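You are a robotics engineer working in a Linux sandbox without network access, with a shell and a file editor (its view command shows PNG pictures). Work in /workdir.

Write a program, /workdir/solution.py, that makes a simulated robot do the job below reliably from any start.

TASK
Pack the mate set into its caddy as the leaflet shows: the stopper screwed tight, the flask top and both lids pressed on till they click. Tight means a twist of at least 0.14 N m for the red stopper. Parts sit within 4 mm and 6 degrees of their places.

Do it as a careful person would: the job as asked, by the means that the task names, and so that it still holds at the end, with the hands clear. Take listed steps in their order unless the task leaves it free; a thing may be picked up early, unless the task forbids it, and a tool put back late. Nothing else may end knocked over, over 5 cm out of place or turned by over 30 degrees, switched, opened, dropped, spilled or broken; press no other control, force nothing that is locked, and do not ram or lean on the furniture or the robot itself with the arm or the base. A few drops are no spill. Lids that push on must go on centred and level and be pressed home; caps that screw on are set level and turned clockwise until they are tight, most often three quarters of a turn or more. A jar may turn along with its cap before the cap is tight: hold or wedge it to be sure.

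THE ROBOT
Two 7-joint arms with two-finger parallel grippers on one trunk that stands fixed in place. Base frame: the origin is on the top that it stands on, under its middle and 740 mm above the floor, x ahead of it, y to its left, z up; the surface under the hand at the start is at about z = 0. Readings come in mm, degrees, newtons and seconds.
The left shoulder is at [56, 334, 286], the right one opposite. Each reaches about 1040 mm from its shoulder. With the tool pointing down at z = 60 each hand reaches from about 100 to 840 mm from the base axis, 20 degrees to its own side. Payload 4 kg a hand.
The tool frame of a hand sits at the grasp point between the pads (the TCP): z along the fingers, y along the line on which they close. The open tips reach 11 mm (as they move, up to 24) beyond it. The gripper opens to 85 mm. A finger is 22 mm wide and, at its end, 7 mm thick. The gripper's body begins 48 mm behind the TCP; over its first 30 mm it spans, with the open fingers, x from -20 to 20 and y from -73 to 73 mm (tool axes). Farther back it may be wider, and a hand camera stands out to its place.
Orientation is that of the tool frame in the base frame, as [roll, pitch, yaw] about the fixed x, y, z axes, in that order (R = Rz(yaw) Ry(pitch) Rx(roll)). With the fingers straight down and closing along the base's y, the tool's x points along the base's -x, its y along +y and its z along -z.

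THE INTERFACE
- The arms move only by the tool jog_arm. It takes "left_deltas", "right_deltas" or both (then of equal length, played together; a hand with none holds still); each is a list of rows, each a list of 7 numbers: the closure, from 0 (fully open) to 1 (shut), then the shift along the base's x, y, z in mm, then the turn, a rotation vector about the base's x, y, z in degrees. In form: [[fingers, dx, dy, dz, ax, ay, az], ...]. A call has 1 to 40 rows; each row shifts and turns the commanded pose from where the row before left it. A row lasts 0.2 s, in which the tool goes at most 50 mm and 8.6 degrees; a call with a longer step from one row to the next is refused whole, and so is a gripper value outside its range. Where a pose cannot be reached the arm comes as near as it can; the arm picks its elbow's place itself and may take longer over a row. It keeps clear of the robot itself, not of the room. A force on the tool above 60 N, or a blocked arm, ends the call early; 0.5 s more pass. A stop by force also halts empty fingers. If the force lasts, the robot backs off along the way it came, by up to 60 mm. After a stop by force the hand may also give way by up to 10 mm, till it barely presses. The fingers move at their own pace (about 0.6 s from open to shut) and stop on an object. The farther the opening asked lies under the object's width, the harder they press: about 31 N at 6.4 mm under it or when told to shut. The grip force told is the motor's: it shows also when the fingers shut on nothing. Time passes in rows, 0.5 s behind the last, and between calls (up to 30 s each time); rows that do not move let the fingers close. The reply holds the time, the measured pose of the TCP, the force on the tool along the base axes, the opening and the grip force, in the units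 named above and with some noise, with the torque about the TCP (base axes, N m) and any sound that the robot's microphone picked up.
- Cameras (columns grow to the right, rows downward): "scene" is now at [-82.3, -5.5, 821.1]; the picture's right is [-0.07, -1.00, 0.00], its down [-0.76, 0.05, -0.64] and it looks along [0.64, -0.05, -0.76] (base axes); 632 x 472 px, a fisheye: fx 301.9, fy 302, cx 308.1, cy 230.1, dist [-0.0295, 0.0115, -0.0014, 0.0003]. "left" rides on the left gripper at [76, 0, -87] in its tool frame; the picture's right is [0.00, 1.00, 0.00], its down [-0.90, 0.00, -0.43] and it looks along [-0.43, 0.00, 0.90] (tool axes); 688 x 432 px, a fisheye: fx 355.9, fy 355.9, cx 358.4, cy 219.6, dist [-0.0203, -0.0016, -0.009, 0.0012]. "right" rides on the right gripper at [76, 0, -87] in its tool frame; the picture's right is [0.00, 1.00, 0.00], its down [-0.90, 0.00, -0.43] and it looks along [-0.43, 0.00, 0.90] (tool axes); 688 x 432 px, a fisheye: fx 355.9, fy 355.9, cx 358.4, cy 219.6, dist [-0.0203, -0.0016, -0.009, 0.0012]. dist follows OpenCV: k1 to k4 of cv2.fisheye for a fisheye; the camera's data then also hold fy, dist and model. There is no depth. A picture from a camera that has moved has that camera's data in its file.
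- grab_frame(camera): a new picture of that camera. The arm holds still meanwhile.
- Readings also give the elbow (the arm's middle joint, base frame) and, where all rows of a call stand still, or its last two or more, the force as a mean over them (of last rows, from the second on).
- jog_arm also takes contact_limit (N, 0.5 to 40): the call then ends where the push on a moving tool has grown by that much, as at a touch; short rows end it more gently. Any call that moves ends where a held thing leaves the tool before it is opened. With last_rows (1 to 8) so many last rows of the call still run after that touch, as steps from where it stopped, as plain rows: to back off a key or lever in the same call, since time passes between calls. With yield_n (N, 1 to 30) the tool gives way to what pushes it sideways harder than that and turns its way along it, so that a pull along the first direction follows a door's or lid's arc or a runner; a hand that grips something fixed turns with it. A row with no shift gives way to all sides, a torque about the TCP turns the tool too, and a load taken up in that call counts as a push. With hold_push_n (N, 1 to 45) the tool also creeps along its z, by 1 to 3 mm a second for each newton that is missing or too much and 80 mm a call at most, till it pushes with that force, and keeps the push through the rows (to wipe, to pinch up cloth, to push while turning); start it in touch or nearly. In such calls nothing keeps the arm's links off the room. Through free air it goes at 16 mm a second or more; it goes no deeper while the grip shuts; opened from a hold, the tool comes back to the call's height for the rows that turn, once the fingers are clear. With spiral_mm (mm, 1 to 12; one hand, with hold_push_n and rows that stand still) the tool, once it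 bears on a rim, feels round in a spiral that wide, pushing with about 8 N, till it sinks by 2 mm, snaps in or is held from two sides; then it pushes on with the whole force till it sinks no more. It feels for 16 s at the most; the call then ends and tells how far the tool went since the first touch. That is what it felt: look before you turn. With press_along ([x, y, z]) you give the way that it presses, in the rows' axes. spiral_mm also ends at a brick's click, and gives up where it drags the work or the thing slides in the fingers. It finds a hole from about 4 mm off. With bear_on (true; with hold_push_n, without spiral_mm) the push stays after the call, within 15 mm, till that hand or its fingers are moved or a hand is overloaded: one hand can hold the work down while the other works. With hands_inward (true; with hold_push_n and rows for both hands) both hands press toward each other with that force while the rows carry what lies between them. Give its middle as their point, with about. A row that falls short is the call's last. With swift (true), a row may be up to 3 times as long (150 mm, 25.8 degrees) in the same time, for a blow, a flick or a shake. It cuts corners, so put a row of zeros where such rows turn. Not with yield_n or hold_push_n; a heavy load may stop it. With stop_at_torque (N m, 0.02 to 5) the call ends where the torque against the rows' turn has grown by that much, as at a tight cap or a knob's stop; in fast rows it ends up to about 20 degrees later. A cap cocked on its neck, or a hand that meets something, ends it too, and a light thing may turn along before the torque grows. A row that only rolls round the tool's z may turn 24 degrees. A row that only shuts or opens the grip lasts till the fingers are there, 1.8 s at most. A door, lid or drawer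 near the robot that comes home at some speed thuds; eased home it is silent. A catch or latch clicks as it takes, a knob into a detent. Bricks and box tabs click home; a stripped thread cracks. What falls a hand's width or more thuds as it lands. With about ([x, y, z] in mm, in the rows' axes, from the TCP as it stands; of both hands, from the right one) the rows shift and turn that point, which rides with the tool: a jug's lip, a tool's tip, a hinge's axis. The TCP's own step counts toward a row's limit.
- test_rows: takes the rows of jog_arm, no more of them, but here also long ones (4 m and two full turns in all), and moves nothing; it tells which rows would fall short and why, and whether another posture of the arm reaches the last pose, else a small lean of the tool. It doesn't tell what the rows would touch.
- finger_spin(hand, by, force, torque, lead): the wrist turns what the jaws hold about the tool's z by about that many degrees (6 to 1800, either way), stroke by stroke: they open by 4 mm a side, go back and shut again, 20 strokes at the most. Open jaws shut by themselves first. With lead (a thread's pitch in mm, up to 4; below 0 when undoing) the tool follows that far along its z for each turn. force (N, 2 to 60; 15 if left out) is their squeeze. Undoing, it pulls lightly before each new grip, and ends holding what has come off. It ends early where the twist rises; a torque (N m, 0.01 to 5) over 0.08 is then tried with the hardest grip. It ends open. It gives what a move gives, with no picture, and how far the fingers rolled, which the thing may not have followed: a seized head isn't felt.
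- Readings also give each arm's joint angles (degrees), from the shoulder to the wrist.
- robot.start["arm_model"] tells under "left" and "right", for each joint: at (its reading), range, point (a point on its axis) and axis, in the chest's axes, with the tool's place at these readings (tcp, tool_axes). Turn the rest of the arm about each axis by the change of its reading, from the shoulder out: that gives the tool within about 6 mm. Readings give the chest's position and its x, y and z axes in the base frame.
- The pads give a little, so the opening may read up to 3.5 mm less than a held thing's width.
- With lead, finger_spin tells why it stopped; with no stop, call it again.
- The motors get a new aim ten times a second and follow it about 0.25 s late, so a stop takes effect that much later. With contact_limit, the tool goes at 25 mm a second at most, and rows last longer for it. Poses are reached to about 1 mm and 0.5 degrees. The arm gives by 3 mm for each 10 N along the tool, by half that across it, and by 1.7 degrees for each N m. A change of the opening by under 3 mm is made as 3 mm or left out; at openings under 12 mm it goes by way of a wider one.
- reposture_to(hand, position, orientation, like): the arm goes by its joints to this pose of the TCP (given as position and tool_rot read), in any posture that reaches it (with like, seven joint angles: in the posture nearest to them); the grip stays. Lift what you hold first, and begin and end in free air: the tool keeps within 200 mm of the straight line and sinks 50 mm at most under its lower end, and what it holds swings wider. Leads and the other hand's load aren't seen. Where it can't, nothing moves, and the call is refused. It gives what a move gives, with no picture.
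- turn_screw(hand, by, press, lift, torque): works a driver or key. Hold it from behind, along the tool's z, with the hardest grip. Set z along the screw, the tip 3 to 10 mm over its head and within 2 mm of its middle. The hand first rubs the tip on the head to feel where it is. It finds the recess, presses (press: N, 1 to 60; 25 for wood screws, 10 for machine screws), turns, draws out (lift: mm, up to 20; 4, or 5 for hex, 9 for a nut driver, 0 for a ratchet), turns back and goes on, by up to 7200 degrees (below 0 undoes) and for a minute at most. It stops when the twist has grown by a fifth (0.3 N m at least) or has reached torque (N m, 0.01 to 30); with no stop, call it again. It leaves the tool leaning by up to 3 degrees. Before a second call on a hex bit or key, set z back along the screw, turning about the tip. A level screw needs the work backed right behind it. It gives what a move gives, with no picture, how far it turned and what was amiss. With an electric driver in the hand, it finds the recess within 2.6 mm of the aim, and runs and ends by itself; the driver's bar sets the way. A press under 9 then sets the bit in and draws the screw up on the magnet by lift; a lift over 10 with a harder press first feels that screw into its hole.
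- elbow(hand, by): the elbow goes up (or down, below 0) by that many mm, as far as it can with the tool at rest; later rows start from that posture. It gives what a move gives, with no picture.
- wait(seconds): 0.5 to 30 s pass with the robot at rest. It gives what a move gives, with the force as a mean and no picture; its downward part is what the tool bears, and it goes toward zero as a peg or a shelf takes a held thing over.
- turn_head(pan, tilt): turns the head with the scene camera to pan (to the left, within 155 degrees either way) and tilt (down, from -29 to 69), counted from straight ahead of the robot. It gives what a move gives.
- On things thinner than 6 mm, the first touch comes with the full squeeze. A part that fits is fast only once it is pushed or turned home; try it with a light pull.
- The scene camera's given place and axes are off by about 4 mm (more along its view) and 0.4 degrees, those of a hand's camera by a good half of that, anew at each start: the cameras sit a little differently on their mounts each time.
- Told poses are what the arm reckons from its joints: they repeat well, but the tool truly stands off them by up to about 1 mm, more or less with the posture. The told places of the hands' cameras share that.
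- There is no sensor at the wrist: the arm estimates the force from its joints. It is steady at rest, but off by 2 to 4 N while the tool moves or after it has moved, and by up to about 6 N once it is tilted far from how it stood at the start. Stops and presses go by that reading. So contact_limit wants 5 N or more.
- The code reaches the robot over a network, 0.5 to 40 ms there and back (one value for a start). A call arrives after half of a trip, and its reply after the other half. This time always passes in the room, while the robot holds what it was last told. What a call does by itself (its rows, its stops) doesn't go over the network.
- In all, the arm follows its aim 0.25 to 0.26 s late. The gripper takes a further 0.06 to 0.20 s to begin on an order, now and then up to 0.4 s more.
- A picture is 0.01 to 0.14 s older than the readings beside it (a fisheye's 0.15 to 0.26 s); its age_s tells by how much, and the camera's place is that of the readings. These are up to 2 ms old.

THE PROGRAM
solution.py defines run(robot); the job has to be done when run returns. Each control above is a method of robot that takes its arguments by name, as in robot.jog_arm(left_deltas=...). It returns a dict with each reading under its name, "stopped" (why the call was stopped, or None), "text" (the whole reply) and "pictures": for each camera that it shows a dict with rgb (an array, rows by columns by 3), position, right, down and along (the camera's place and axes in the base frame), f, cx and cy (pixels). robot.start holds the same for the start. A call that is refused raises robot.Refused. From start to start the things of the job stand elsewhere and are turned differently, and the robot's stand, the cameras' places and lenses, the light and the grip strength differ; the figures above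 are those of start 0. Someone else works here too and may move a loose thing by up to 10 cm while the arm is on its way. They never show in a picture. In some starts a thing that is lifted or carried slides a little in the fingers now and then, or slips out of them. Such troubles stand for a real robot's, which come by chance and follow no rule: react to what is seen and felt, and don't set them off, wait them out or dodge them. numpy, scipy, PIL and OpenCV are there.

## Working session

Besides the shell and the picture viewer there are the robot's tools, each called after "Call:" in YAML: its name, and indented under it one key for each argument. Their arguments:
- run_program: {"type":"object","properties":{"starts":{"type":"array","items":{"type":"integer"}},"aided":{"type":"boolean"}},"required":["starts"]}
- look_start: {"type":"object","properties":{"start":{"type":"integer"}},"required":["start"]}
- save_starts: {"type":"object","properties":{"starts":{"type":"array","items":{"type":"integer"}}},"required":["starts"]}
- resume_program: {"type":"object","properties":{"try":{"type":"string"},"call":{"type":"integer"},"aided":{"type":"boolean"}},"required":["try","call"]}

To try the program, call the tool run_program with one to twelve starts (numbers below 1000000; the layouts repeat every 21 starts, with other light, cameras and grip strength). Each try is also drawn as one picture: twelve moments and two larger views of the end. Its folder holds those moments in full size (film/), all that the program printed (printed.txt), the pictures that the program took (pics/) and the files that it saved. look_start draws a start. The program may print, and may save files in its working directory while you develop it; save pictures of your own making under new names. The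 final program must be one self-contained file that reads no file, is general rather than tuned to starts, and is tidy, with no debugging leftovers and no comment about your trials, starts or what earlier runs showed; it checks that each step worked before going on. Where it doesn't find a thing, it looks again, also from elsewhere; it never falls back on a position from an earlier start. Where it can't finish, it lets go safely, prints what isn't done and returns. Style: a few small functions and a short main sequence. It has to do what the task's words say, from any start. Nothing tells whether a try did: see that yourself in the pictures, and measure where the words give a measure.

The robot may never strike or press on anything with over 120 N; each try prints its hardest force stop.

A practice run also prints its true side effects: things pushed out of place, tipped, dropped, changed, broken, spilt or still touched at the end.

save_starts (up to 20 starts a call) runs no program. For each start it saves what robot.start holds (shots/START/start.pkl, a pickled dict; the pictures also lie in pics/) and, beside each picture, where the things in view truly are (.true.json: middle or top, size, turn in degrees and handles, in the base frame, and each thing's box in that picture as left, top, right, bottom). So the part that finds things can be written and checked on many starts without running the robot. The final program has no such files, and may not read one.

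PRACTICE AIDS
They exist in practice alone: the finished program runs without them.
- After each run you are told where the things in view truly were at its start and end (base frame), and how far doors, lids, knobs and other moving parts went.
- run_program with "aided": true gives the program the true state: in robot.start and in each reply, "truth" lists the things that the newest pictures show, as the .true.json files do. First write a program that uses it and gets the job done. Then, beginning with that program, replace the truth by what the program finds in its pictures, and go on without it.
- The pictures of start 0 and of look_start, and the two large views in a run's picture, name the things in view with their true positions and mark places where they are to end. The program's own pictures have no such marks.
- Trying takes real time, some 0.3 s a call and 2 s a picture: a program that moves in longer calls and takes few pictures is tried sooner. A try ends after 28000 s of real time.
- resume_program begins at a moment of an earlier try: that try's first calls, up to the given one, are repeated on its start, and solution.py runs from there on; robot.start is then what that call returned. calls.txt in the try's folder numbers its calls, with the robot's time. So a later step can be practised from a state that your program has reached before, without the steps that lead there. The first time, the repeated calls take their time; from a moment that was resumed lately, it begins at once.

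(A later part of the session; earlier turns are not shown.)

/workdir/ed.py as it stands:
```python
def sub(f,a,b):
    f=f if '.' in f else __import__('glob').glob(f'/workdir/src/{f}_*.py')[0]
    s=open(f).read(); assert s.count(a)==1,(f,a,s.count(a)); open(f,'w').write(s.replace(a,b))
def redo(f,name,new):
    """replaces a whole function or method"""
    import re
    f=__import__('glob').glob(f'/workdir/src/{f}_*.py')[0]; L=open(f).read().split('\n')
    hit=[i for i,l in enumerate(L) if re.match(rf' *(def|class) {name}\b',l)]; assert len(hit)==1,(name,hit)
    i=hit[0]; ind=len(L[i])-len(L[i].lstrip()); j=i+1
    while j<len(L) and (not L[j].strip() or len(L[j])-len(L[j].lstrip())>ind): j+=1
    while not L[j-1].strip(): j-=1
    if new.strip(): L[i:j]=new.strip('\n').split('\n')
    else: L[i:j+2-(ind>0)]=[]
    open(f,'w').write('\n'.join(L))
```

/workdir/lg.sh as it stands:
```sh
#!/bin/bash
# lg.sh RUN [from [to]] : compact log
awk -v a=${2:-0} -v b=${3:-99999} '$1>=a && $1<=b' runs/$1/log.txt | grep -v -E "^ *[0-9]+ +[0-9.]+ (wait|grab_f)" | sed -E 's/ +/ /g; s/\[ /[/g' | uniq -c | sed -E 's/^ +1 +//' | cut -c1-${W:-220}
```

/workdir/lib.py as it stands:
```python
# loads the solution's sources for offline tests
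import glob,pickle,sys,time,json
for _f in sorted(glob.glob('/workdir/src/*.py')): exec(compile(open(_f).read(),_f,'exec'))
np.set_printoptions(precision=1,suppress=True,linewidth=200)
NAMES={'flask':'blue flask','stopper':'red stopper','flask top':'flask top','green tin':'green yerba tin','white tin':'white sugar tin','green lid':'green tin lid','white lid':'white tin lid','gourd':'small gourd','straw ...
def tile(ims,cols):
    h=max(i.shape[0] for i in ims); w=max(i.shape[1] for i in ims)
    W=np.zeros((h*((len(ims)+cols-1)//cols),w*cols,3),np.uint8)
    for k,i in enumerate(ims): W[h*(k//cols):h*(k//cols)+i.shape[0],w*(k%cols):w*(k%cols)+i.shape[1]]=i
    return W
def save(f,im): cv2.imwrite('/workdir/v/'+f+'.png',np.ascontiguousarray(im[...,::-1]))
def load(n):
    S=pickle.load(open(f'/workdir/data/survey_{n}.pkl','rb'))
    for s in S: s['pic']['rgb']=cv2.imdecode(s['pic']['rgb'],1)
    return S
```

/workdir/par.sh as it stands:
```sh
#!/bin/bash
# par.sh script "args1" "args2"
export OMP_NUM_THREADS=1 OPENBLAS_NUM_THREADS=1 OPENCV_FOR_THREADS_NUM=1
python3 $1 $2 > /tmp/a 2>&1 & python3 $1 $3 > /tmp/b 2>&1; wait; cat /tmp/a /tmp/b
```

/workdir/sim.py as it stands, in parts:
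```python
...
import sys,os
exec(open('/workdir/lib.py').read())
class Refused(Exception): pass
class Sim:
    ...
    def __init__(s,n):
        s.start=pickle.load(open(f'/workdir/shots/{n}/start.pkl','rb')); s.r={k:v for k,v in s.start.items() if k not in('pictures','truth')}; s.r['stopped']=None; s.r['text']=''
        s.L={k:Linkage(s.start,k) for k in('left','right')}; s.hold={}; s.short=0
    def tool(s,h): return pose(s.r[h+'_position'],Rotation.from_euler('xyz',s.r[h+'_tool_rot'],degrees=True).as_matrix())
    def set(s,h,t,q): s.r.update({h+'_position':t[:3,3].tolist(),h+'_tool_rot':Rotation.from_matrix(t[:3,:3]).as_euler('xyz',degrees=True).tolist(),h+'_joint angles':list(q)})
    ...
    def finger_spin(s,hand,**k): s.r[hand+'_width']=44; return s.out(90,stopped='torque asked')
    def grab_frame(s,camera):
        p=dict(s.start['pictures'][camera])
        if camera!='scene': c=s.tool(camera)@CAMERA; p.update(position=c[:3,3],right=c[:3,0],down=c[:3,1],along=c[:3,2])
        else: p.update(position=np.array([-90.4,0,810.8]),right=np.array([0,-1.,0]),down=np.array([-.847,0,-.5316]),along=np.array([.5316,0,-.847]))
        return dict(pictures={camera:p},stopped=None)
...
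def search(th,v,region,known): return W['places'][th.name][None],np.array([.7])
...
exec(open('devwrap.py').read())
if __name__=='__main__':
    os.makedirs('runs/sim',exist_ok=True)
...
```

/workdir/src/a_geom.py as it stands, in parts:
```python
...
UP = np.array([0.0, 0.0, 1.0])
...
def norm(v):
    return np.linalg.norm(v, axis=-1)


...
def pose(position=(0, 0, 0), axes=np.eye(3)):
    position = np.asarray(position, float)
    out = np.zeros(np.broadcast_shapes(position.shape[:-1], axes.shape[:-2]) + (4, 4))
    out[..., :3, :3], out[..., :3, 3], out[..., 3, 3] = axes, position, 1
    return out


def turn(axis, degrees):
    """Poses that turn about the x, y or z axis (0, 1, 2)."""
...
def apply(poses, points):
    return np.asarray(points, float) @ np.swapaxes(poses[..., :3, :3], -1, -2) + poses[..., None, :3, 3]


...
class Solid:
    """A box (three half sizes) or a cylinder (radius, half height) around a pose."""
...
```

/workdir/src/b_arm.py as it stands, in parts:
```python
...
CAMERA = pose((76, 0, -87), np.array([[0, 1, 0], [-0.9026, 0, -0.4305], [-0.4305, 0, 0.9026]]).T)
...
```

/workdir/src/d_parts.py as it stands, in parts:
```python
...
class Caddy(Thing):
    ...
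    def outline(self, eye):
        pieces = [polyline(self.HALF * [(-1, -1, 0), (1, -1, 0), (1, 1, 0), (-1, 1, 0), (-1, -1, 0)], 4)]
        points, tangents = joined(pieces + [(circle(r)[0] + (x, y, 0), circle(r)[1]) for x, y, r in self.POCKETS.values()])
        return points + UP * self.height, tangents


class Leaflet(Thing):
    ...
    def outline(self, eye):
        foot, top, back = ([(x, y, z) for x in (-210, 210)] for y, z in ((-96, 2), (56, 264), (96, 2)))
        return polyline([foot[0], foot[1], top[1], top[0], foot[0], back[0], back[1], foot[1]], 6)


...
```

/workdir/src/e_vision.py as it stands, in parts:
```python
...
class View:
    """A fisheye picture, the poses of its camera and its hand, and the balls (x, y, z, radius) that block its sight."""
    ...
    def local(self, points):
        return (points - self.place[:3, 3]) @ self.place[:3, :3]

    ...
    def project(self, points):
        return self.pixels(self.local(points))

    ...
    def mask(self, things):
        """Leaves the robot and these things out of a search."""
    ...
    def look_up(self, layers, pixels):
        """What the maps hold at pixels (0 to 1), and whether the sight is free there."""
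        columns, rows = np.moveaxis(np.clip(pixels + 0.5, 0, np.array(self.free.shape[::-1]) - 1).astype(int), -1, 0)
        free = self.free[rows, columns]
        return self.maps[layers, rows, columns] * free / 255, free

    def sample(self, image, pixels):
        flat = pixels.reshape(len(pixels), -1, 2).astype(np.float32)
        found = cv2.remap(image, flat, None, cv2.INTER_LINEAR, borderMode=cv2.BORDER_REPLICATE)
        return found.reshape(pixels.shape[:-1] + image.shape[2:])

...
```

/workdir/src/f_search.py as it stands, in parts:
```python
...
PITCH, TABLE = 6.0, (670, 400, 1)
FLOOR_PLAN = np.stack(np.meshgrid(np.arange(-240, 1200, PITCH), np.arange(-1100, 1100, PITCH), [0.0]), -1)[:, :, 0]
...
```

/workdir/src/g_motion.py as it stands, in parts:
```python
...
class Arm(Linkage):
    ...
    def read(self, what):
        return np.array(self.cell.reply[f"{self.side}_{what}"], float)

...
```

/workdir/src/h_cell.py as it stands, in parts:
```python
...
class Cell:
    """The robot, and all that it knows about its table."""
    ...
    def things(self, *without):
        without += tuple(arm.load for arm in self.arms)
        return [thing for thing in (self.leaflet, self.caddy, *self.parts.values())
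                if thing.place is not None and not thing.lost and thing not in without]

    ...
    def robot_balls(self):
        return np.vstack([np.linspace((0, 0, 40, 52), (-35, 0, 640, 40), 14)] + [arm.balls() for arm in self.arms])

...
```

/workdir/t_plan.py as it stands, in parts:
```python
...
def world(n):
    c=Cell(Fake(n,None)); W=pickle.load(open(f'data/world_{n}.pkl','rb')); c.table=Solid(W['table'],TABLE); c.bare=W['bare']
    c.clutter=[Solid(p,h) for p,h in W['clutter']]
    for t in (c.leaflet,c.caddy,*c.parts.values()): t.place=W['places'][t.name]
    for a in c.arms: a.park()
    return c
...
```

```bash
cd /workdir && cat > keep.sh <<'E'
#!/bin/bash
# keeps the pictures of a batch out of runs/ (they vanish there at a restart)
for d in runs/$1_start*; do n=$(basename $d); mkdir -p keep/$n; cp -l $d/pics/*.png keep/$n/ 2>/dev/null; done
E
chmod +x keep.sh; ./keep.sh 020; cat > ds.py <<'E'
# recorded runs as data: Run(name).views(a,b) for calls a..b
exec(open('/workdir/lib.py').read())
import re,os,copy
class _R:
    Refused=Exception
class Run:
    def __init__(s,name):
        s.name=name; s.start,s.C=pickle.load(open(f'/workdir/runs/{name}/calls.pkl','rb')); s.log=open(f'/workdir/runs/{name}/log.txt').read().split('\n')
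        s.files=[f for f in sorted(glob.glob(f'/workdir/keep/{name}/*.png'),key=lambda f:int(os.path.basename(f).split('_')[0])) if '/000_' not in f]
        s.ctx={}; s.mounts=[]
        for l in s.log:
            m=re.match(r' *(\d+) +[\d.]+ grab_f (\S*) (\w+)',l)
            if m: s.ctx[int(m[1])]=m[2]; side=m[3]
            m=re.match(r' *(\d+) .*identify caddy.*mount \[([^]]*)\] (\[[^]]*\])',l)
            if m: s.mounts.append((int(m[1]),side,pose(np.array(m[2].split(),float),Rotation.from_rotvec(eval(m[3]),degrees=True).as_matrix())))
        s.pics=list(s.ctx); s.surveyed=next((int(l.split()[0]) for l in s.log if re.match(r' *\d+ +[\d.]+ +survey ',l)),None)
    def events(s,pat): return [(int(l.split()[0]),l) for l in s.log if re.search(pat,l)]
    def reply(s,i): return next(r for n,k,r in s.C[:i][::-1] if isinstance(r,dict) and 'clock' in r)
    def truth(s,i):
        T={t['name']:t for t in s.start.get('truth',[])}
        for n,k,r in s.C[:i]:
            if n=='grab_frame': T.update({t['name']:t for t in r.get('truth',[])})
        return {k:T[v] for k,v in NAMES.items() if v in T}
    def cell(s,i=None,world=True):
        r=_R(); r.start=s.start; c=Cell(r)
        if i: c.reply=s.reply(i)
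        if world:
            W=pickle.load(open(f'/workdir/runs/{s.name}/world.pkl','rb')); c.table=Solid(W['table'],TABLE); c.bare=W['bare']; c.clutter=[Solid(p,h) for p,h in W['clutter']]
            T=s.truth(max(i or 0,s.surveyed))
            for t in (c.leaflet,c.caddy,*c.parts.values()):
                t.place=W['places'].get(t.name); u=T.get(t.name)
                if u and not isinstance(t,Part): t.place=pose(np.array(u['centre'])*(1,1,0))@turn(2,u['yaw'])
                elif u and (u['tilt']<4 or t.place is None or norm(t.middle-u['centre'])>20): t.place=pose(np.array(u['centre'])-UP*t.height/2)
        return c
    def view(s,i,calibrated=False):
        n,k,r=s.C[i-1]; side=k['camera']; p=dict(r['pictures'][side]); p['rgb']=cv2.imread(s.files[p['rgb']])[...,::-1].copy()
        c=s.cell(i,False); axes=Rotation.from_matrix(np.c_[p['right'],p['down'],p['along']]).as_matrix()
        if side=='scene': v=View(p,pose(p['position'],axes),c.robot_balls())
        else:
            tool=pose(c.reply[side+'_position'],axes@CAMERA[:3,:3].T); mount=CAMERA
            for j,sd,m in s.mounts:
                if sd==side and (j<i or calibrated): mount=mount@m
            v=View(p,tool@mount,c.robot_balls(),tool)
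        v.call,v.side=i,side; return v
    def views(s,a,b,**k): return [s.view(i,**k) for i in s.pics if a<=i<=b]
def draw(v,items=(),scale=1,label=None):
    im=cv2.resize(v.rgb,None,fx=scale,fy=scale,interpolation=cv2.INTER_CUBIC if scale>1 else cv2.INTER_AREA)
    for th,place,col in items:
        pts=apply(place,th.outline(apply(np.linalg.inv(place),[v.place[:3,3]])[0])[0]); pts=pts[v.local(pts)[:,2]>0]
        for x,y in ((v.project(pts)+.5)*scale).astype(int):
            if 0<=x<im.shape[1] and 0<=y<im.shape[0]: im[y,x]=col
    cv2.putText(im,str(label or v.call),(4,14),0,.5,(255,255,0),1); return im
if __name__=='__main__':
    R=Run(sys.argv[1]); V=R.views(int(sys.argv[2]),int(sys.argv[3])); sc=float(sys.argv[4]) if len(sys.argv)>4 else .5
    save('a',tile([draw(v,scale=sc) for v in V],max(1,int(2.1/sc))))
E
python3 ds.py 020_start3 0 55 0.5; cp v/a.png v/b.png; python3 ds.py 020_start9 0 105 0.5
```

```text
(no output)
```

View /workdir/v/b.png

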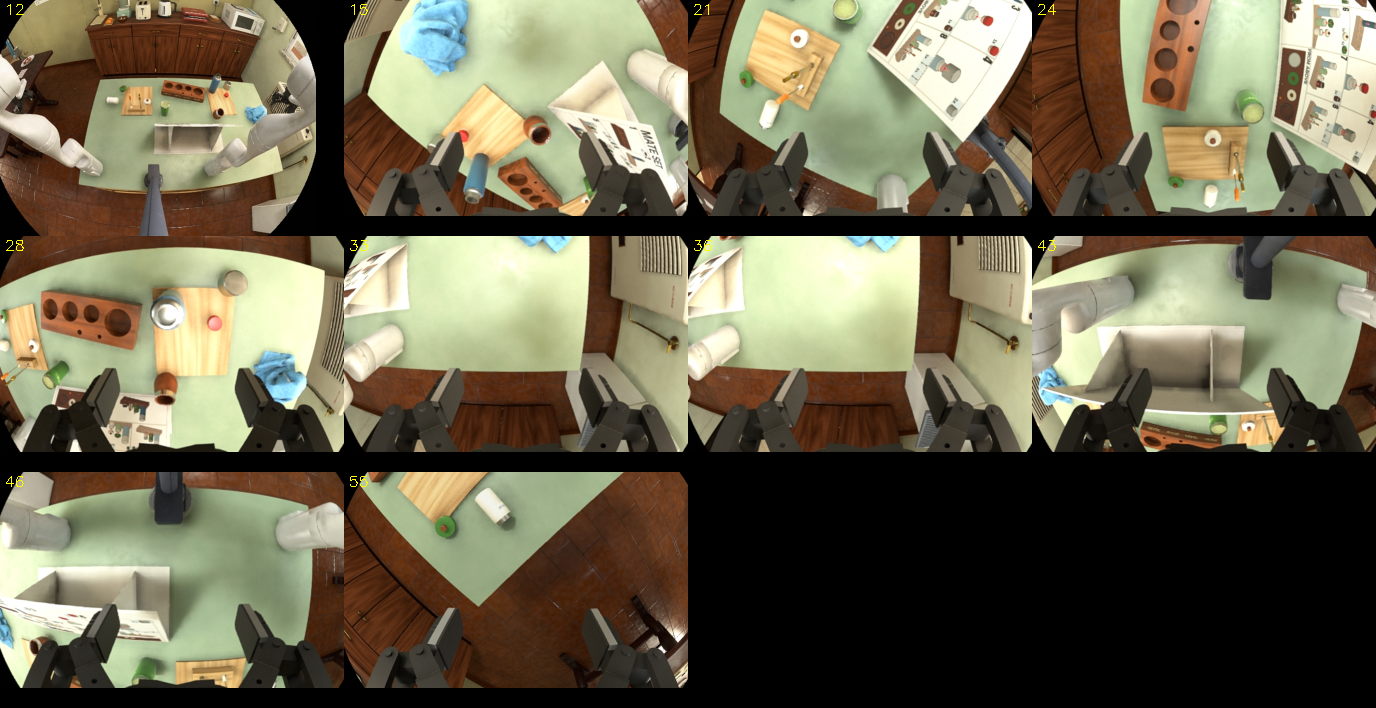

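View /workdir/v/a.png

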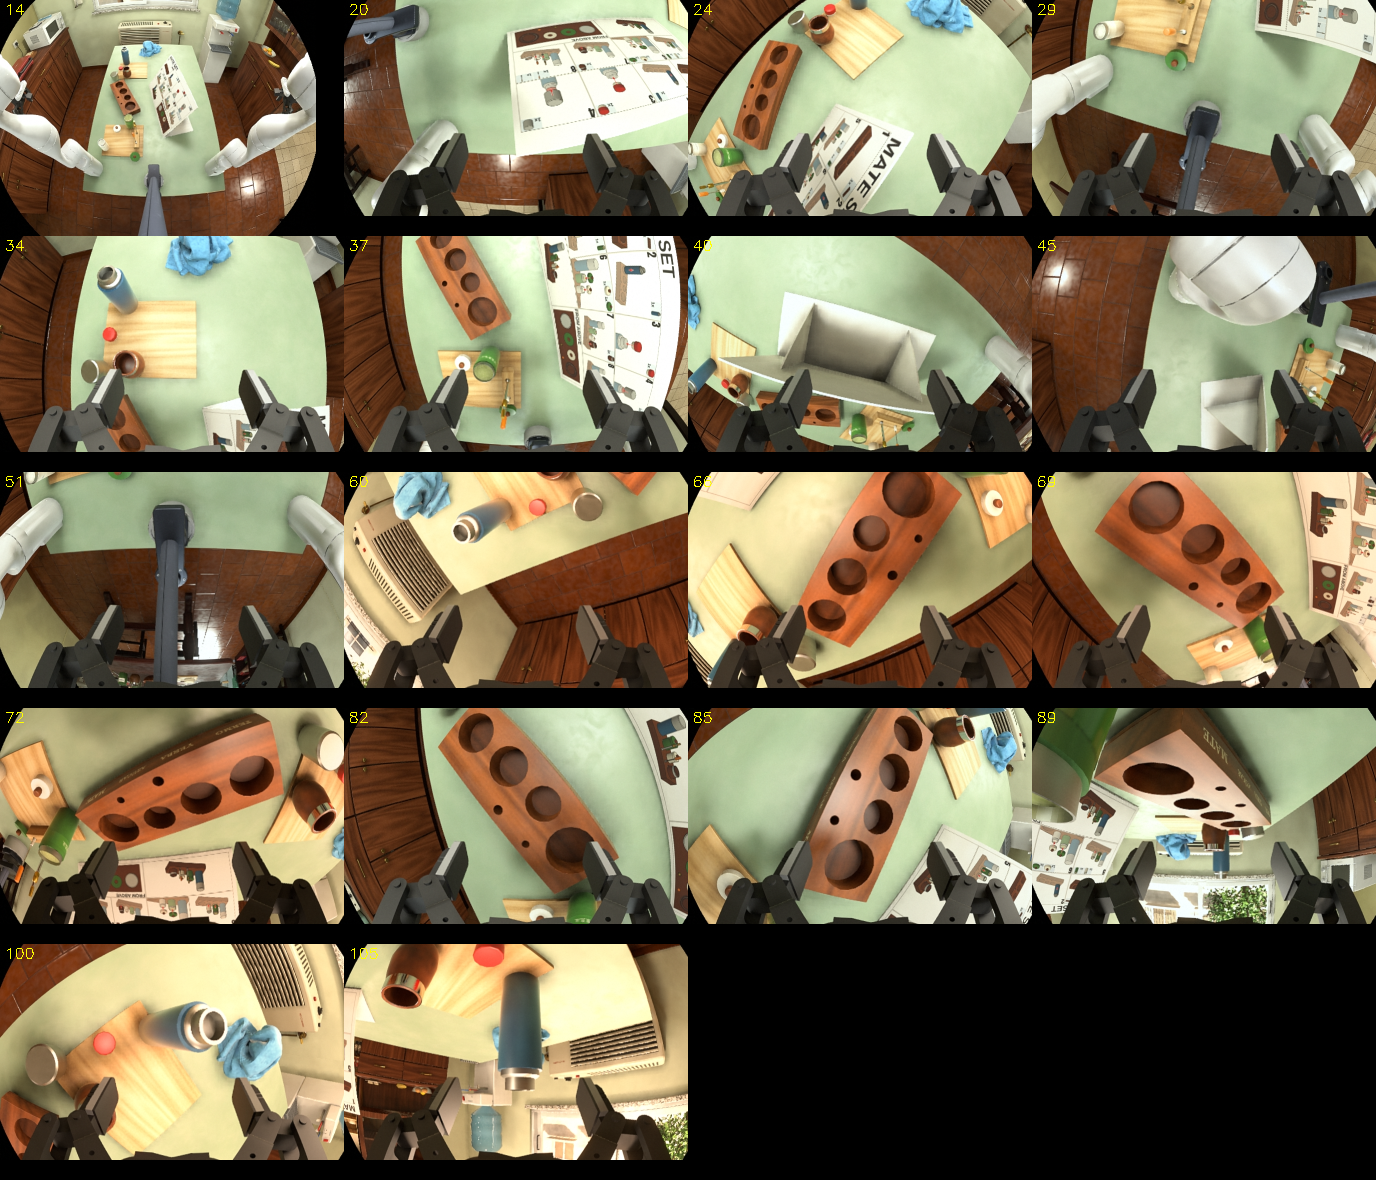

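```bash
cd /workdir && cat > t_wb.py <<'E'
exec(open('ds.py').read())
np.set_printoptions(precision=2)
for n in sys.argv[1:]:
    R=Run(n); c=R.cell(); cells=FLOOR_PLAN[c.bare>25][::7]; out={}
    for i in R.pics[:40]:
        v=R.view(i); v.mask(c.things()); px=v.project(cells); ok=(v.look_up(0,px)[1]>0)&(v.local(cells)[:,2]>0)
        if ok.sum()<60: continue
        col=v.sample(v.rgb,px[ok]).astype(float); good=col.max(1)<250
        if good.sum()<40: continue
        m=np.median(col[good]/col[good][:,1:2],0); out.setdefault(v.side,[]).append((m[0],m[2],np.median(col[:,1]),good.mean()))
    print(n,*[f"{k}: r/g b/g {np.mean(o,0)[:2]} sd {np.std(o,0)[:2]} G {np.min(o,0)[2]:.0f}-{np.max(o,0)[2]:.0f} ok {np.min(o,0)[3]:.1f} |" for k,o in sorted(out.items())])
E
./par.sh t_wb.py "020_start0 020_start1 020_start2 020_start3" "020_start4 020_start9 020_start13 020_start15"
```

```text
Traceback (most recent call last):
  File "/workdir/t_wb.py", line 1, in <module>
    exec(open('ds.py').read())
    ~~~~^^^^^^^^^^^^^^^^^^^^^^
  File "<string>", line 54, in <module>
ValueError: invalid literal for int() with base 10: '020_start1'
Traceback (most recent call last):
  File "/workdir/t_wb.py", line 1, in <module>
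    exec(open('ds.py').read())
    ~~~~^^^^^^^^^^^^^^^^^^^^^^
  File "<string>", line 54, in <module>
ValueError: invalid literal for int() with base 10: '020_start9'
```

```bash
cd /workdir && ls && wc -l src/*.py && cat build.sh && ls runs | tail -12
```

```text
__pycache__
build.sh
data
devwrap.py
ds.py
ed.py
ev.sh
fake.py
keep
keep.sh
lg.sh
lib.py
mont.py
old
par.sh
pics
runs
shots
sim.py
solution.py
src
start0
t_dbg.py
t_mkworld.py
t_opt.py
t_plan.py
t_show.py
t_tab.py
t_wb.py
truthtab.py
v
   94 src/a_geom.py
   90 src/b_arm.py
  224 src/d_parts.py
  140 src/e_vision.py
   89 src/f_search.py
  205 src/g_motion.py
  215 src/h_cell.py
  112 src/i_plan.py
  283 src/j_steps.py
 1452 total
#!/bin/bash
# build.sh [final]: solution.py from src (with the logging wrapper unless final)
cd /workdir; cat src/*.py > solution.py; [ "$1" = final ] || cat devwrap.py >> solution.py; python3 -m py_compile solution.py && wc -l solution.py
sim12
sim13
sim14
sim15
sim2
sim3
sim4
sim5
sim6
sim7
sim8
sim9
```

```bash
cd /workdir && cat src/a_geom.py src/b_arm.py src/d_parts.py
```

```text
from collections import Counter, namedtuple
from contextlib import suppress
from functools import cached_property
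from itertools import product

import cv2
import numpy as np
from scipy.spatial import cKDTree
from scipy.spatial.transform import Rotation

UP = np.array([0.0, 0.0, 1.0])


# ---------------------------------------------------------------- geometry (mm, degrees, 4 x 4 poses)

def norm(v):
    return np.linalg.norm(v, axis=-1)


def unit(v):
    return v / np.maximum(norm(v), 1e-9)[..., None]


def angle(a, b):
    return np.degrees(np.arccos(np.clip((unit(a) * unit(b)).sum(-1), -1, 1)))


def pose(position=(0, 0, 0), axes=np.eye(3)):
    position = np.asarray(position, float)
    out = np.zeros(np.broadcast_shapes(position.shape[:-1], axes.shape[:-2]) + (4, 4))
    out[..., :3, :3], out[..., :3, 3], out[..., 3, 3] = axes, position, 1
    return out


def turn(axis, degrees):
    """Poses that turn about the x, y or z axis (0, 1, 2)."""
    a, i, j = np.radians(degrees), (axis + 1) % 3, (axis + 2) % 3
    out = np.zeros(np.shape(a) + (4, 4)) + np.eye(4)
    out[..., i, i] = out[..., j, j] = np.cos(a)
    out[..., j, i], out[..., i, j] = np.sin(a), -np.sin(a)
    return out


def upright(position, axis=UP):
    """The pose at a position whose z lies along an axis, by the shortest turn."""
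    axis = unit(np.asarray(axis, float))
    heading = np.degrees(np.arctan2(axis[..., 1], axis[..., 0]))
    return pose(position) @ turn(2, heading) @ turn(1, angle(axis, UP)) @ turn(2, -heading)


def apply(poses, points):
    return np.asarray(points, float) @ np.swapaxes(poses[..., :3, :3], -1, -2) + poses[..., None, :3, 3]


def shifted(poses, by):
    return pose(by) @ poses


def grid(*ranges):
    return [a.ravel() for a in np.meshgrid(*ranges, indexing="ij")]


class Solid:
    """A box (three half sizes) or a cylinder (radius, half height) around a pose."""

    def __init__(self, place, half, margin=0.0):
        self.place, self.half, self.margin = place, np.array(half, float), margin

    def distance(self, points):
        local = np.abs((points - self.place[:3, 3]) @ self.place[:3, :3])
        sides = [local[..., 0], local[..., 1]] if len(self.half) == 3 else [np.hypot(local[..., 0], local[..., 1])]
        gaps = [side - half for side, half in zip(sides + [local[..., 2]], self.half)]
        outside = np.sqrt(sum(np.maximum(gap, 0) ** 2 for gap in gaps))
        return outside + np.minimum(np.maximum.reduce(gaps), 0) - self.margin


def rod(a, b, radius, margin=0.0):
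    a, b = np.asarray(a, float), np.asarray(b, float)
    return Solid(upright((a + b) / 2, b - a), (radius, norm(b - a) / 2), margin)


def clearance(centres, radii, solids, table=0.0):
    """The least gap between each set of balls and the solids or the table; exact up to 60 mm."""
    flat = centres.reshape(-1, 3)
    gaps, squares, widest = flat[:, 2] - table, (flat * flat).sum(1), np.max(radii)
    for solid in solids:
        middle = solid.place[:3, 3]
        near = squares - flat @ (2 * middle) < (norm(solid.half) + solid.margin + widest + 60) ** 2 - middle @ middle
        gaps[near] = np.minimum(gaps[near], solid.distance(flat[near]))
    return (gaps.reshape(centres.shape[:-1]) - radii).min(-1)


def shortfall(have, want):
    return np.maximum(0, want - have)


# ---------------------------------------------------------------- the arm's shape and reach

OPEN = 85.0
CAMERA = pose((76, 0, -87), np.array([[0, 1, 0], [-0.9026, 0, -0.4305], [-0.4305, 0, 0.9026]]).T)
TWISTS = np.array([0.0, -25, 25, -50, 50, -80, 80])


def tip_reach(width):
    """How far the finger tips stand beyond the TCP at an opening."""
    return np.sqrt(57.15 ** 2 - (width / 2 - 5) ** 2) - 32.1


def hand_balls(width):
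    """Balls (x, y, z, radius in the tool frame) that fill the gripper and its camera."""
    y, z = width / 2, tip_reach(width)
    knuckle = np.array([55 + 8 * min(1, width / 40), -63 - width * 0.28])
    half = [(x, y + 3.5, z - back, 3.5) for x in (-8, 0, 8) for back in (3, 10, 18, 26, 34)]
    half += [(x, y + 8, z - back, 5) for x in (-3, 3) for back in (11, 20, 30)]
    half += [(x, y + out, z - back, 8) for x in (-7, 7) for out, back in ((8, 44), (23, 50))]
    half += [(x, *(knuckle * t + (1 - t) * np.array([y + 24, z - 50])), 9) for x in (-6, 6) for t in (0.35, 0.7, 1)]
    half += [(x, 8 + y / 2, -60, 11) for x in (-9, 9)] + [(0, 24, -82, 21), (0, 45, -82, 14)]
    half += [(-44, 9, -94, 15), (-44, 9, -112, 15), (80, 8, -100, 19), (62, 30, -152, 20)]
    middle = [(x, 0, -60, 12) for x in (-8, 8)] + [(0, 0, -118, 38), (0, 0, -145, 42), (50, 0, -113, 12), (62, 0, -152, 20)]
    return np.array(half + [(x, -y, z, r) for x, y, z, r in half] + middle)


def wrap(degrees):
    return (degrees + 180) % 360 - 180


class Linkage:
    """An arm whose joints, when all read zero, turn about z, y, z, y, z, y and z."""

    def __init__(self, start, side):
        model, chest = start["arm_model"][side], pose(start["chest position"], np.array(start["chest axes"]).T)
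        self.low, self.high = np.array(model["range"]).T
        points, axes, back = [], [], chest
        for point, axis, reading in zip(model["point"], unit(np.array(model["axis"])), model["at"]):
            points.append(apply(back, [point])[0])
            axes.append(back[:3, :3] @ axis)
            undo = Rotation.from_rotvec(-reading * axis, degrees=True).as_matrix()
            back = back @ pose(point, undo) @ pose(-np.array(point))
        tool = back @ pose(model["tcp"], np.array(model["tool_axes"]).T)
        self.signs = np.sign(np.sum(axes, 1))
        self.shoulder = np.r_[points[0][:2], points[1][2]]
        self.links = np.diff([self.shoulder, points[2], points[3], points[5]], axis=0)
        self.tool = pose(tool[:3, 3] - points[5], np.round(tool[:3, :3]))

    def frames(self, joints):
        """The elbow's and the wrist's place and the tool's pose."""
        a = np.moveaxis(joints * self.signs, -1, 0)
        upper = pose(self.shoulder) @ turn(2, a[0]) @ turn(1, a[1]) @ pose(self.links[0]) @ turn(2, a[2])
        elbow = upper @ pose(self.links[1])
        wrist = elbow @ turn(1, a[3]) @ pose(self.links[2])
        return elbow[..., :3, 3], wrist[..., :3, 3], wrist @ turn(2, a[4]) @ turn(1, a[5]) @ turn(2, a[6]) @ self.tool

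    def solve(self, tools, twist, bend):
        """Joint angles for tool poses, given joint 3 and the sign of joint 6; NaN where there are none."""
        hand = tools @ np.linalg.inv(self.tool)
        goal, (first, second, third) = hand[..., :3, 3] - self.shoulder, self.links
        roll = turn(2, twist * self.signs[2])
        upper = first @ roll[..., :3, :3] + second
        with np.errstate(invalid="ignore"):
            span = (norm(goal) ** 2 - norm(upper) ** 2 - third @ third) / 2 - upper[..., 1] * third[1]
            a4 = np.degrees(np.arctan2(upper[..., 0], upper[..., 2])
                            + np.arccos(span / third[2] / norm(upper[..., ::2])))
            arm = pose(first) @ roll @ pose(second) @ turn(1, a4) @ pose(third)
            tip = arm[..., :3, 3]
            a2 = np.degrees(np.arctan2(-tip[..., 0], tip[..., 2]) + np.arccos(goal[..., 2] / norm(tip[..., ::2])))
        arm = turn(1, a2) @ arm
        a1 = np.degrees(np.arctan2(goal[..., 1], goal[..., 0]) - np.arctan2(arm[..., 1, 3], arm[..., 0, 3]))
        rest = np.swapaxes((turn(2, a1) @ arm)[..., :3, :3], -1, -2) @ hand[..., :3, :3]
        a5 = np.degrees(np.arctan2(bend * rest[..., 1, 2], bend * rest[..., 0, 2]))
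        a6 = bend * np.degrees(np.arccos(np.clip(rest[..., 2, 2], -1, 1)))
        a7 = np.degrees(np.arctan2(bend * rest[..., 2, 1], -bend * rest[..., 2, 0]))
        return wrap(np.stack(np.broadcast_arrays(a1, a2, twist * self.signs[2], a4, a5, a6, a7), -1) * self.signs)

    def slack(self, joints):
        """Degrees left to the nearest joint limit; below zero where a posture can't be had."""
        return np.nan_to_num(np.minimum(joints - self.low, self.high - joints).min(-1), nan=-1.0)

    def limb_balls(self, joints):
        elbow, wrist, tool = self.frames(joints)
        flange = tool[..., :3, 3] - 185 * tool[..., :3, 2]
        spans = [(self.shoulder, elbow, 8), (elbow, wrist, 7), (wrist, flange, 4)]
        centres = [a + (b - a) * step / n for a, b, n in spans for step in range(1, n + 1)]
        radii = np.array([54] * 6 + [62, 68, 58] + [48] * 4 + [50, 56, 52, 46, 44, 44], float)
        return np.stack(centres, -2), radii, tool


# ---------------------------------------------------------------- the things

PAINTS = {  # hue and saturation, each from and to
    "red": (-20, 11, 0.42, 1), "brown": (13, 27, 0.42, 0.85), "orange": (23, 34, 0.57, 1), "gold": (34, 47, 0.56, 1),
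    "green": (64, 135, 0.39, 1), "blue": (170, 235, 0.17, 1), "white": (-60, 55, 0, 0.22), "table": (62, 130, 0.12, 0.3)}
BOARD = 8.0


def circle(radius, spacing=2.5):
    """Points on a circle round the z axis, and their tangents."""
    a = np.linspace(0, 2 * np.pi, max(8, int(2 * np.pi * radius / spacing)), endpoint=False)
    return radius * np.c_[np.cos(a), np.sin(a), 0 * a], np.c_[-np.sin(a), np.cos(a), 0 * a]


def polyline(corners, spacing):
    """Points along a line through corners, and their tangents."""
    corners = np.array(corners, float)
    sides = [np.linspace(a, b, int(norm(b - a) / spacing))[1:-1] for a, b in zip(corners, corners[1:])]
    return np.vstack(sides), unit(np.vstack([np.gradient(side, axis=0) for side in sides]))


def joined(pieces):
    return tuple(np.concatenate(column) for column in zip(*pieces))


def evenly(count, *columns):
    """So many rows of the columns, spread evenly."""
    return [column[np.linspace(0, len(column) - 1, count).round().astype(int)] for column in columns]


class Thing:
    """Something on the table. Its key is a point within its main paint."""

    place, packed, lost = None, False, False

    @property
    def middle(self):
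        return apply(self.place, [UP * self.height / 2])[0]

    def stances(self):
        """The ways in which it may rest, by the height of its key."""
        return [turn(2, np.arange(0, 360, 10))]

    def patterns(self, eyes):
        """For each eye: a turn that faces it, edge points, their tangents, painted spots, their paints,
        and spots beside it."""
        paints = np.full(len(self.spots), list(PAINTS).index(self.paint))
        return np.eye(4), *(column[None] for column in (*evenly(150, *self.outline(None)), self.spots, paints, self.beside))

    def likelihood(self, places):
        """How likely it is to rest in each of these places (0 to 1)."""
        return 1.0

    def hull(self):
        return apply(self.place, self.outline(None)[0])


class Caddy(Thing):
    HALF = np.array([148.0, 55.0, 23.0])
    POCKETS = {"flask": (-108, 8, 29.9), "green tin": (-36, 12, 26.9), "white tin": (30, 16, 22.8),
               "gourd": (102, 6, 34.2), "straw": (-2, -38, 6.8), "brush": (58, -38, 5.3)}
    name, paint, height, radius, key = "caddy", "brown", 46.0, 55.0, UP * 46
    spots = np.stack(grid(np.linspace(-140, 140, 9), (-47, 0, 47), [46.0]), -1)
    beside = np.stack(grid((-175, 175), (-40, 0, 40), [23.0]), -1)

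    def solids(self):
        return [Solid(self.place @ pose(UP * self.HALF[2]), self.HALF)]

    def hull(self):
        return np.r_[super().hull(), super().hull() * (1, 1, 0)]

    def outline(self, eye):
        pieces = [polyline(self.HALF * [(-1, -1, 0), (1, -1, 0), (1, 1, 0), (-1, 1, 0), (-1, -1, 0)], 4)]
        points, tangents = joined(pieces + [(circle(r)[0] + (x, y, 0), circle(r)[1]) for x, y, r in self.POCKETS.values()])
        return points + UP * self.height, tangents


class Leaflet(Thing):
    """A board that leans back over its foot plate."""

    FACE = pose((0, -20, 132)) @ turn(0, 60)
    name, paint, height, radius, key = "leaflet", "white", 265.0, 100.0, np.array([0, 15.0, 195])
    spots = np.r_[apply(FACE, np.stack(grid(np.linspace(-200, 200, 7), (-40, 20, 80, 140), [0.0]), -1)),
                  np.stack(grid(np.linspace(-195, 195, 5), [80], [2.0]), -1)]
    beside = np.stack(grid((-170, -60, 60, 170), [-125], [0.0]), -1)

    def solids(self):
        return [Solid(self.place @ self.FACE, (210, 153, 3), 3), Solid(self.place, (210, 96, 4), 3),
                Solid(self.place @ pose((0, 30, 50)), (135, 60, 50)), Solid(self.place @ pose((0, 40, 110)), (135, 35, 60))]

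    def outline(self, eye):
        foot, top, back = ([(x, y, z) for x in (-210, 210)] for y, z in ((-96, 2), (56, 264), (96, 2)))
        return polyline([foot[0], foot[1], top[1], top[0], foot[0], back[0], back[1], foot[1]], 6)


class Part(Thing):
    """A round part, all told as (radius, height) from its foot: its profile, the circles that show on it and
    circles on which its paints lie, the main paint first. Its bands are the heights between which it may be held."""

    def __init__(self, name, key, bands, profile, rings, coats):
        self.name, self.key, self.bands, self.profile = name, UP * key, bands, np.array(profile, float)
        self.radius, self.height = self.profile.max(0)
        self.rings, self.coats, self.paint, self.thin = rings, coats, next(iter(coats)), self.radius < 10
        eyes = apply(pose(UP * self.height / 2) @ turn(1, np.arange(5, 180, 10)), [UP * 400])[:, 0]
        self.templates = [np.array(column) for column in zip(*(
            evenly(48, *self.outline(eye)) + evenly(12, *self.painted(eye)) + evenly(10, self.around(eye)) for eye in eyes))]

    def radius_at(self, z):
        return np.interp(z, self.profile[:, 1], self.profile[:, 0], left=0, right=0)

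    def solids(self, place=None):
        place = self.place if place is None else place
        radii, heights = self.profile.T
        wide = radii > 0.86 * self.radius
        spans = [(self.radius, heights[wide].min(), heights[wide].max()), (radii[~wide].max(initial=0), 0, self.height)]
        return [Solid(place @ pose(UP * (low + high) / 2), (r, (high - low) / 2)) for r, low, high in spans if r]

    def balls(self, place):
        heights = np.linspace(2, self.height - 2, 2 + int(self.height / 16))
        rims = [circle(max(r - 2, 0.1), 12)[0] + UP * z for z, r in zip(heights, self.radius_at(heights))]
        return np.c_[apply(place, np.vstack(rims)), np.full(sum(map(len, rims)), 2.0)]

    def gap(self, points):
        """How far points in its own frame lie outside it."""
        corners = np.r_[[(0, 0)], self.profile, [(0, self.height)]]
        skin = np.vstack([np.linspace(a, b, 2 + int(norm(b - a))) for a, b in zip(corners, corners[1:])])
        flat = np.stack([norm(points[..., :2]), points[..., 2]], -1)
        return cKDTree(skin).query(flat)[0] * np.sign(flat[..., 0] - self.radius_at(flat[..., 1]) + 1e-6)

    def shows(self, points, eye):
        rays = points[:, None] + unit(eye - points)[:, None] * (1.5 * 1.3 ** np.arange(18))[:, None]
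        return (norm(rays[..., :2]) >= self.radius_at(rays[..., 2]) - 0.3).all(1)

    def outline(self, eye):
        """The edge points that an eye sees, with their tangents; all in the part's own frame."""
        pieces = [(circle(r)[0] + UP * z, circle(r)[1]) for r, z in self.rings]
        radii, heights = self.profile.T
        slopes = np.diff(radii) / np.diff(heights)
        grazed = np.arccos(np.clip((radii[:-1] + slopes * (eye[2] - heights[:-1])) / max(norm(eye[:2]), 1e-6), -1, 1))
        for k, a in enumerate(grazed):
            corner = np.array([*self.profile[k], a])
            spans = [(corner, np.array([*self.profile[k + 1], a]))] if 0 < a < np.pi and abs(slopes[k]) < 2 else []
            if k and tuple(self.profile[k]) not in self.rings and abs(slopes[k - 1:k + 1]).max() < 2:
                spans.append((corner, np.array([*self.profile[k], grazed[k - 1]])))
            for start, end in spans:
                count = int(round(norm((end - start) * (1, 1, radii[k])) / 2.2))
                r, z, off = (start + (end - start) * (np.arange(count)[:, None] + [[[0.5]], [[0.51]]]) / max(count, 1)).T
                for a in np.arctan2(eye[1], eye[0]) + np.array([off, -off]):
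                    points = np.stack([r * np.cos(a), r * np.sin(a), z], -1)
                    pieces.append((points[:, 0], unit(points[:, 1] - points[:, 0])))
        points, tangents = joined(pieces)
        return points[self.shows(points, eye)], tangents[self.shows(points, eye)]

    def painted(self, eye):
        """The painted spots that face an eye, and their paints."""
        rings = [(circle(r, 6)[0] + UP * z, paint) for paint, coat in self.coats.items() for r, z in coat]
        spots, paints = joined((ring, np.full(len(ring), list(PAINTS).index(paint))) for ring, paint in rings)
        wall = norm(spots[:, :2]) > self.radius_at(spots[:, 2]) - 0.5
        rank = self.shows(spots, eye) * 1 + (~wall | (angle(spots * (1, 1, 0), eye) < 62))
        return spots[rank == rank.max()], paints[rank == rank.max()]

    def around(self, eye):
        """Spots that an eye sees just beside the main paint."""
        ring = circle(self.radius + 7, 3)[0] + self.key
        sights = ring[:, None] + unit(eye - ring)[:, None] * np.arange(-150, 150, 2)[:, None]
        return ring[np.min([solid.distance(sights) for solid in self.solids(np.eye(4))], (0, 2)) > 4]

    def patterns(self, eyes):
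        bins = np.minimum(angle(eyes - UP * self.height / 2, UP) // 10, 17).astype(int)
        return turn(2, np.degrees(np.arctan2(eyes[:, 1], eyes[:, 0]))), *(column[bins] for column in self.templates)

    def hull(self):
        return self.balls(self.place)[:, :3]

    def lowest(self, places):
        slants = np.stack([-norm(places[..., :2, 2]), places[..., 2, 2]], -1)
        return places[..., 2, 3] + (slants @ self.profile.T).min(-1)

    def likelihood(self, places):
        afloat = np.maximum(np.abs(self.lowest(places) - BOARD / 2) - BOARD / 2 - 1, 0)
        tilt = angle(places[..., :3, 2], UP)
        odds = np.interp(tilt, (4, 12), (1, 0.8)) if self.thin else np.interp(tilt, (22, 35, 60, 105, 120), (1, .9, 1, 1, .85))
        return odds / (1 + (afloat / 6) ** 2)

    def stances(self):
        headings = turn(2, np.arange(0, 360, 20 if self.height < 120 else 12))
        ways = [turn(1, [0]), headings @ turn(1, 144 if "lid" in self.name else 90)]
        ways += [turn(1, [180])] if self.name in ("stopper", "flask top") else []
        return [shifted(way, UP * (BOARD / 2 - self.lowest(way[0]))) for way in ways]


def make_parts():
    lids = [Part(f"{paint} lid", 12, [(14, 26.5), (0, 13.75)],
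                 [(r, 0), (r, 13.75), (8, 13.85), (8, 26), (6.7, 28)], [(r, 0), (r, 13.75), (6.7, 28)],
                 {paint: [(r - 7, 13.9), (r, 7)], "brown": [(2, 28)]}) for paint, r in (("green", 27), ("white", 23))]
    return lids + [
        Part("flask", 75, [(40, 140)],
             [(27, 0), (29, 2), (29, 140), (25, 140.1), (25, 146.75), (19, 149), (19, 165)],
             [(27, 0), (29, 140), (25, 146.75), (19, 165), (14.75, 165)],
             {"blue": [(29, z) for z in (12, 70, 128)], "white": [(19, 157)]}),
        Part("stopper", 21, [(13.6, 29)],
             [(12, 0), (14, 2), (14, 13.5), (17.7, 13.6), (17.7, 29)], [(12, 0), (17.7, 13.6), (17.7, 29)],
             {"red": [(17.7, 21), (11, 29)], "white": [(7, 0)]}),
        Part("flask top", 27, [(12, 49.5)],
             [(29, 0), (29, 49.75), (26, 53)], [(29, 0), (29, 49.75), (26, 53)],
             {"white": [(29, 25), (17, 53)]}),
        Part("green tin", 45, [(30, 89.5)],
             [(25.25, 0), (26, 2.75), (26, 89.5), (23.5, 89.6), (23.5, 100)],
             [(25.25, 0), (26, 89.5), (23.5, 100)], {"green": [(26, z) for z in (12, 45, 78)]}),
        Part("white tin", 37, [(25, 74)],
             [(21, 0), (22, 2.5), (22, 74), (19.5, 74.1), (19.5, 85)], [(21, 0), (22, 74), (19, 85)],
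             {"white": [(22, 12), (22, 38), (22, 64), (10, 85)]}),
        Part("gourd", 30, [(64, 78), (21, 35)],
             [(20, 0), (28.5, 8), (32, 17), (33.3, 28), (31.8, 40), (30, 52), (27, 64.25), (26.5, 78)],
             [(20, 0), (27, 64.25), (26.5, 78), (21.75, 78)], {"brown": [(32, 17), (31.8, 40), (30, 52)]}),
        Part("straw", 128, [(114, 133)],
             [(6, 0), (6, 32.5), (3.5, 35.5), (3.5, 112), (5.7, 114), (5.7, 133), (3.5, 135), (3.5, 168)],
             [(3.5, 168)], {"gold": [(5.7, 118), (5.7, 129), (3.5, 145), (3.5, 160)]}),
        Part("brush", 130, [(114, 147)],
             [(4.5, 0), (4.5, 49.5), (1.5, 49.6), (1.5, 108), (5.75, 114), (5.75, 147.5), (4.5, 150)],
             [(4.5, 49.5), (4.5, 150)], {"orange": [(5.75, z) for z in (118, 130, 143)]}),
    ]
```

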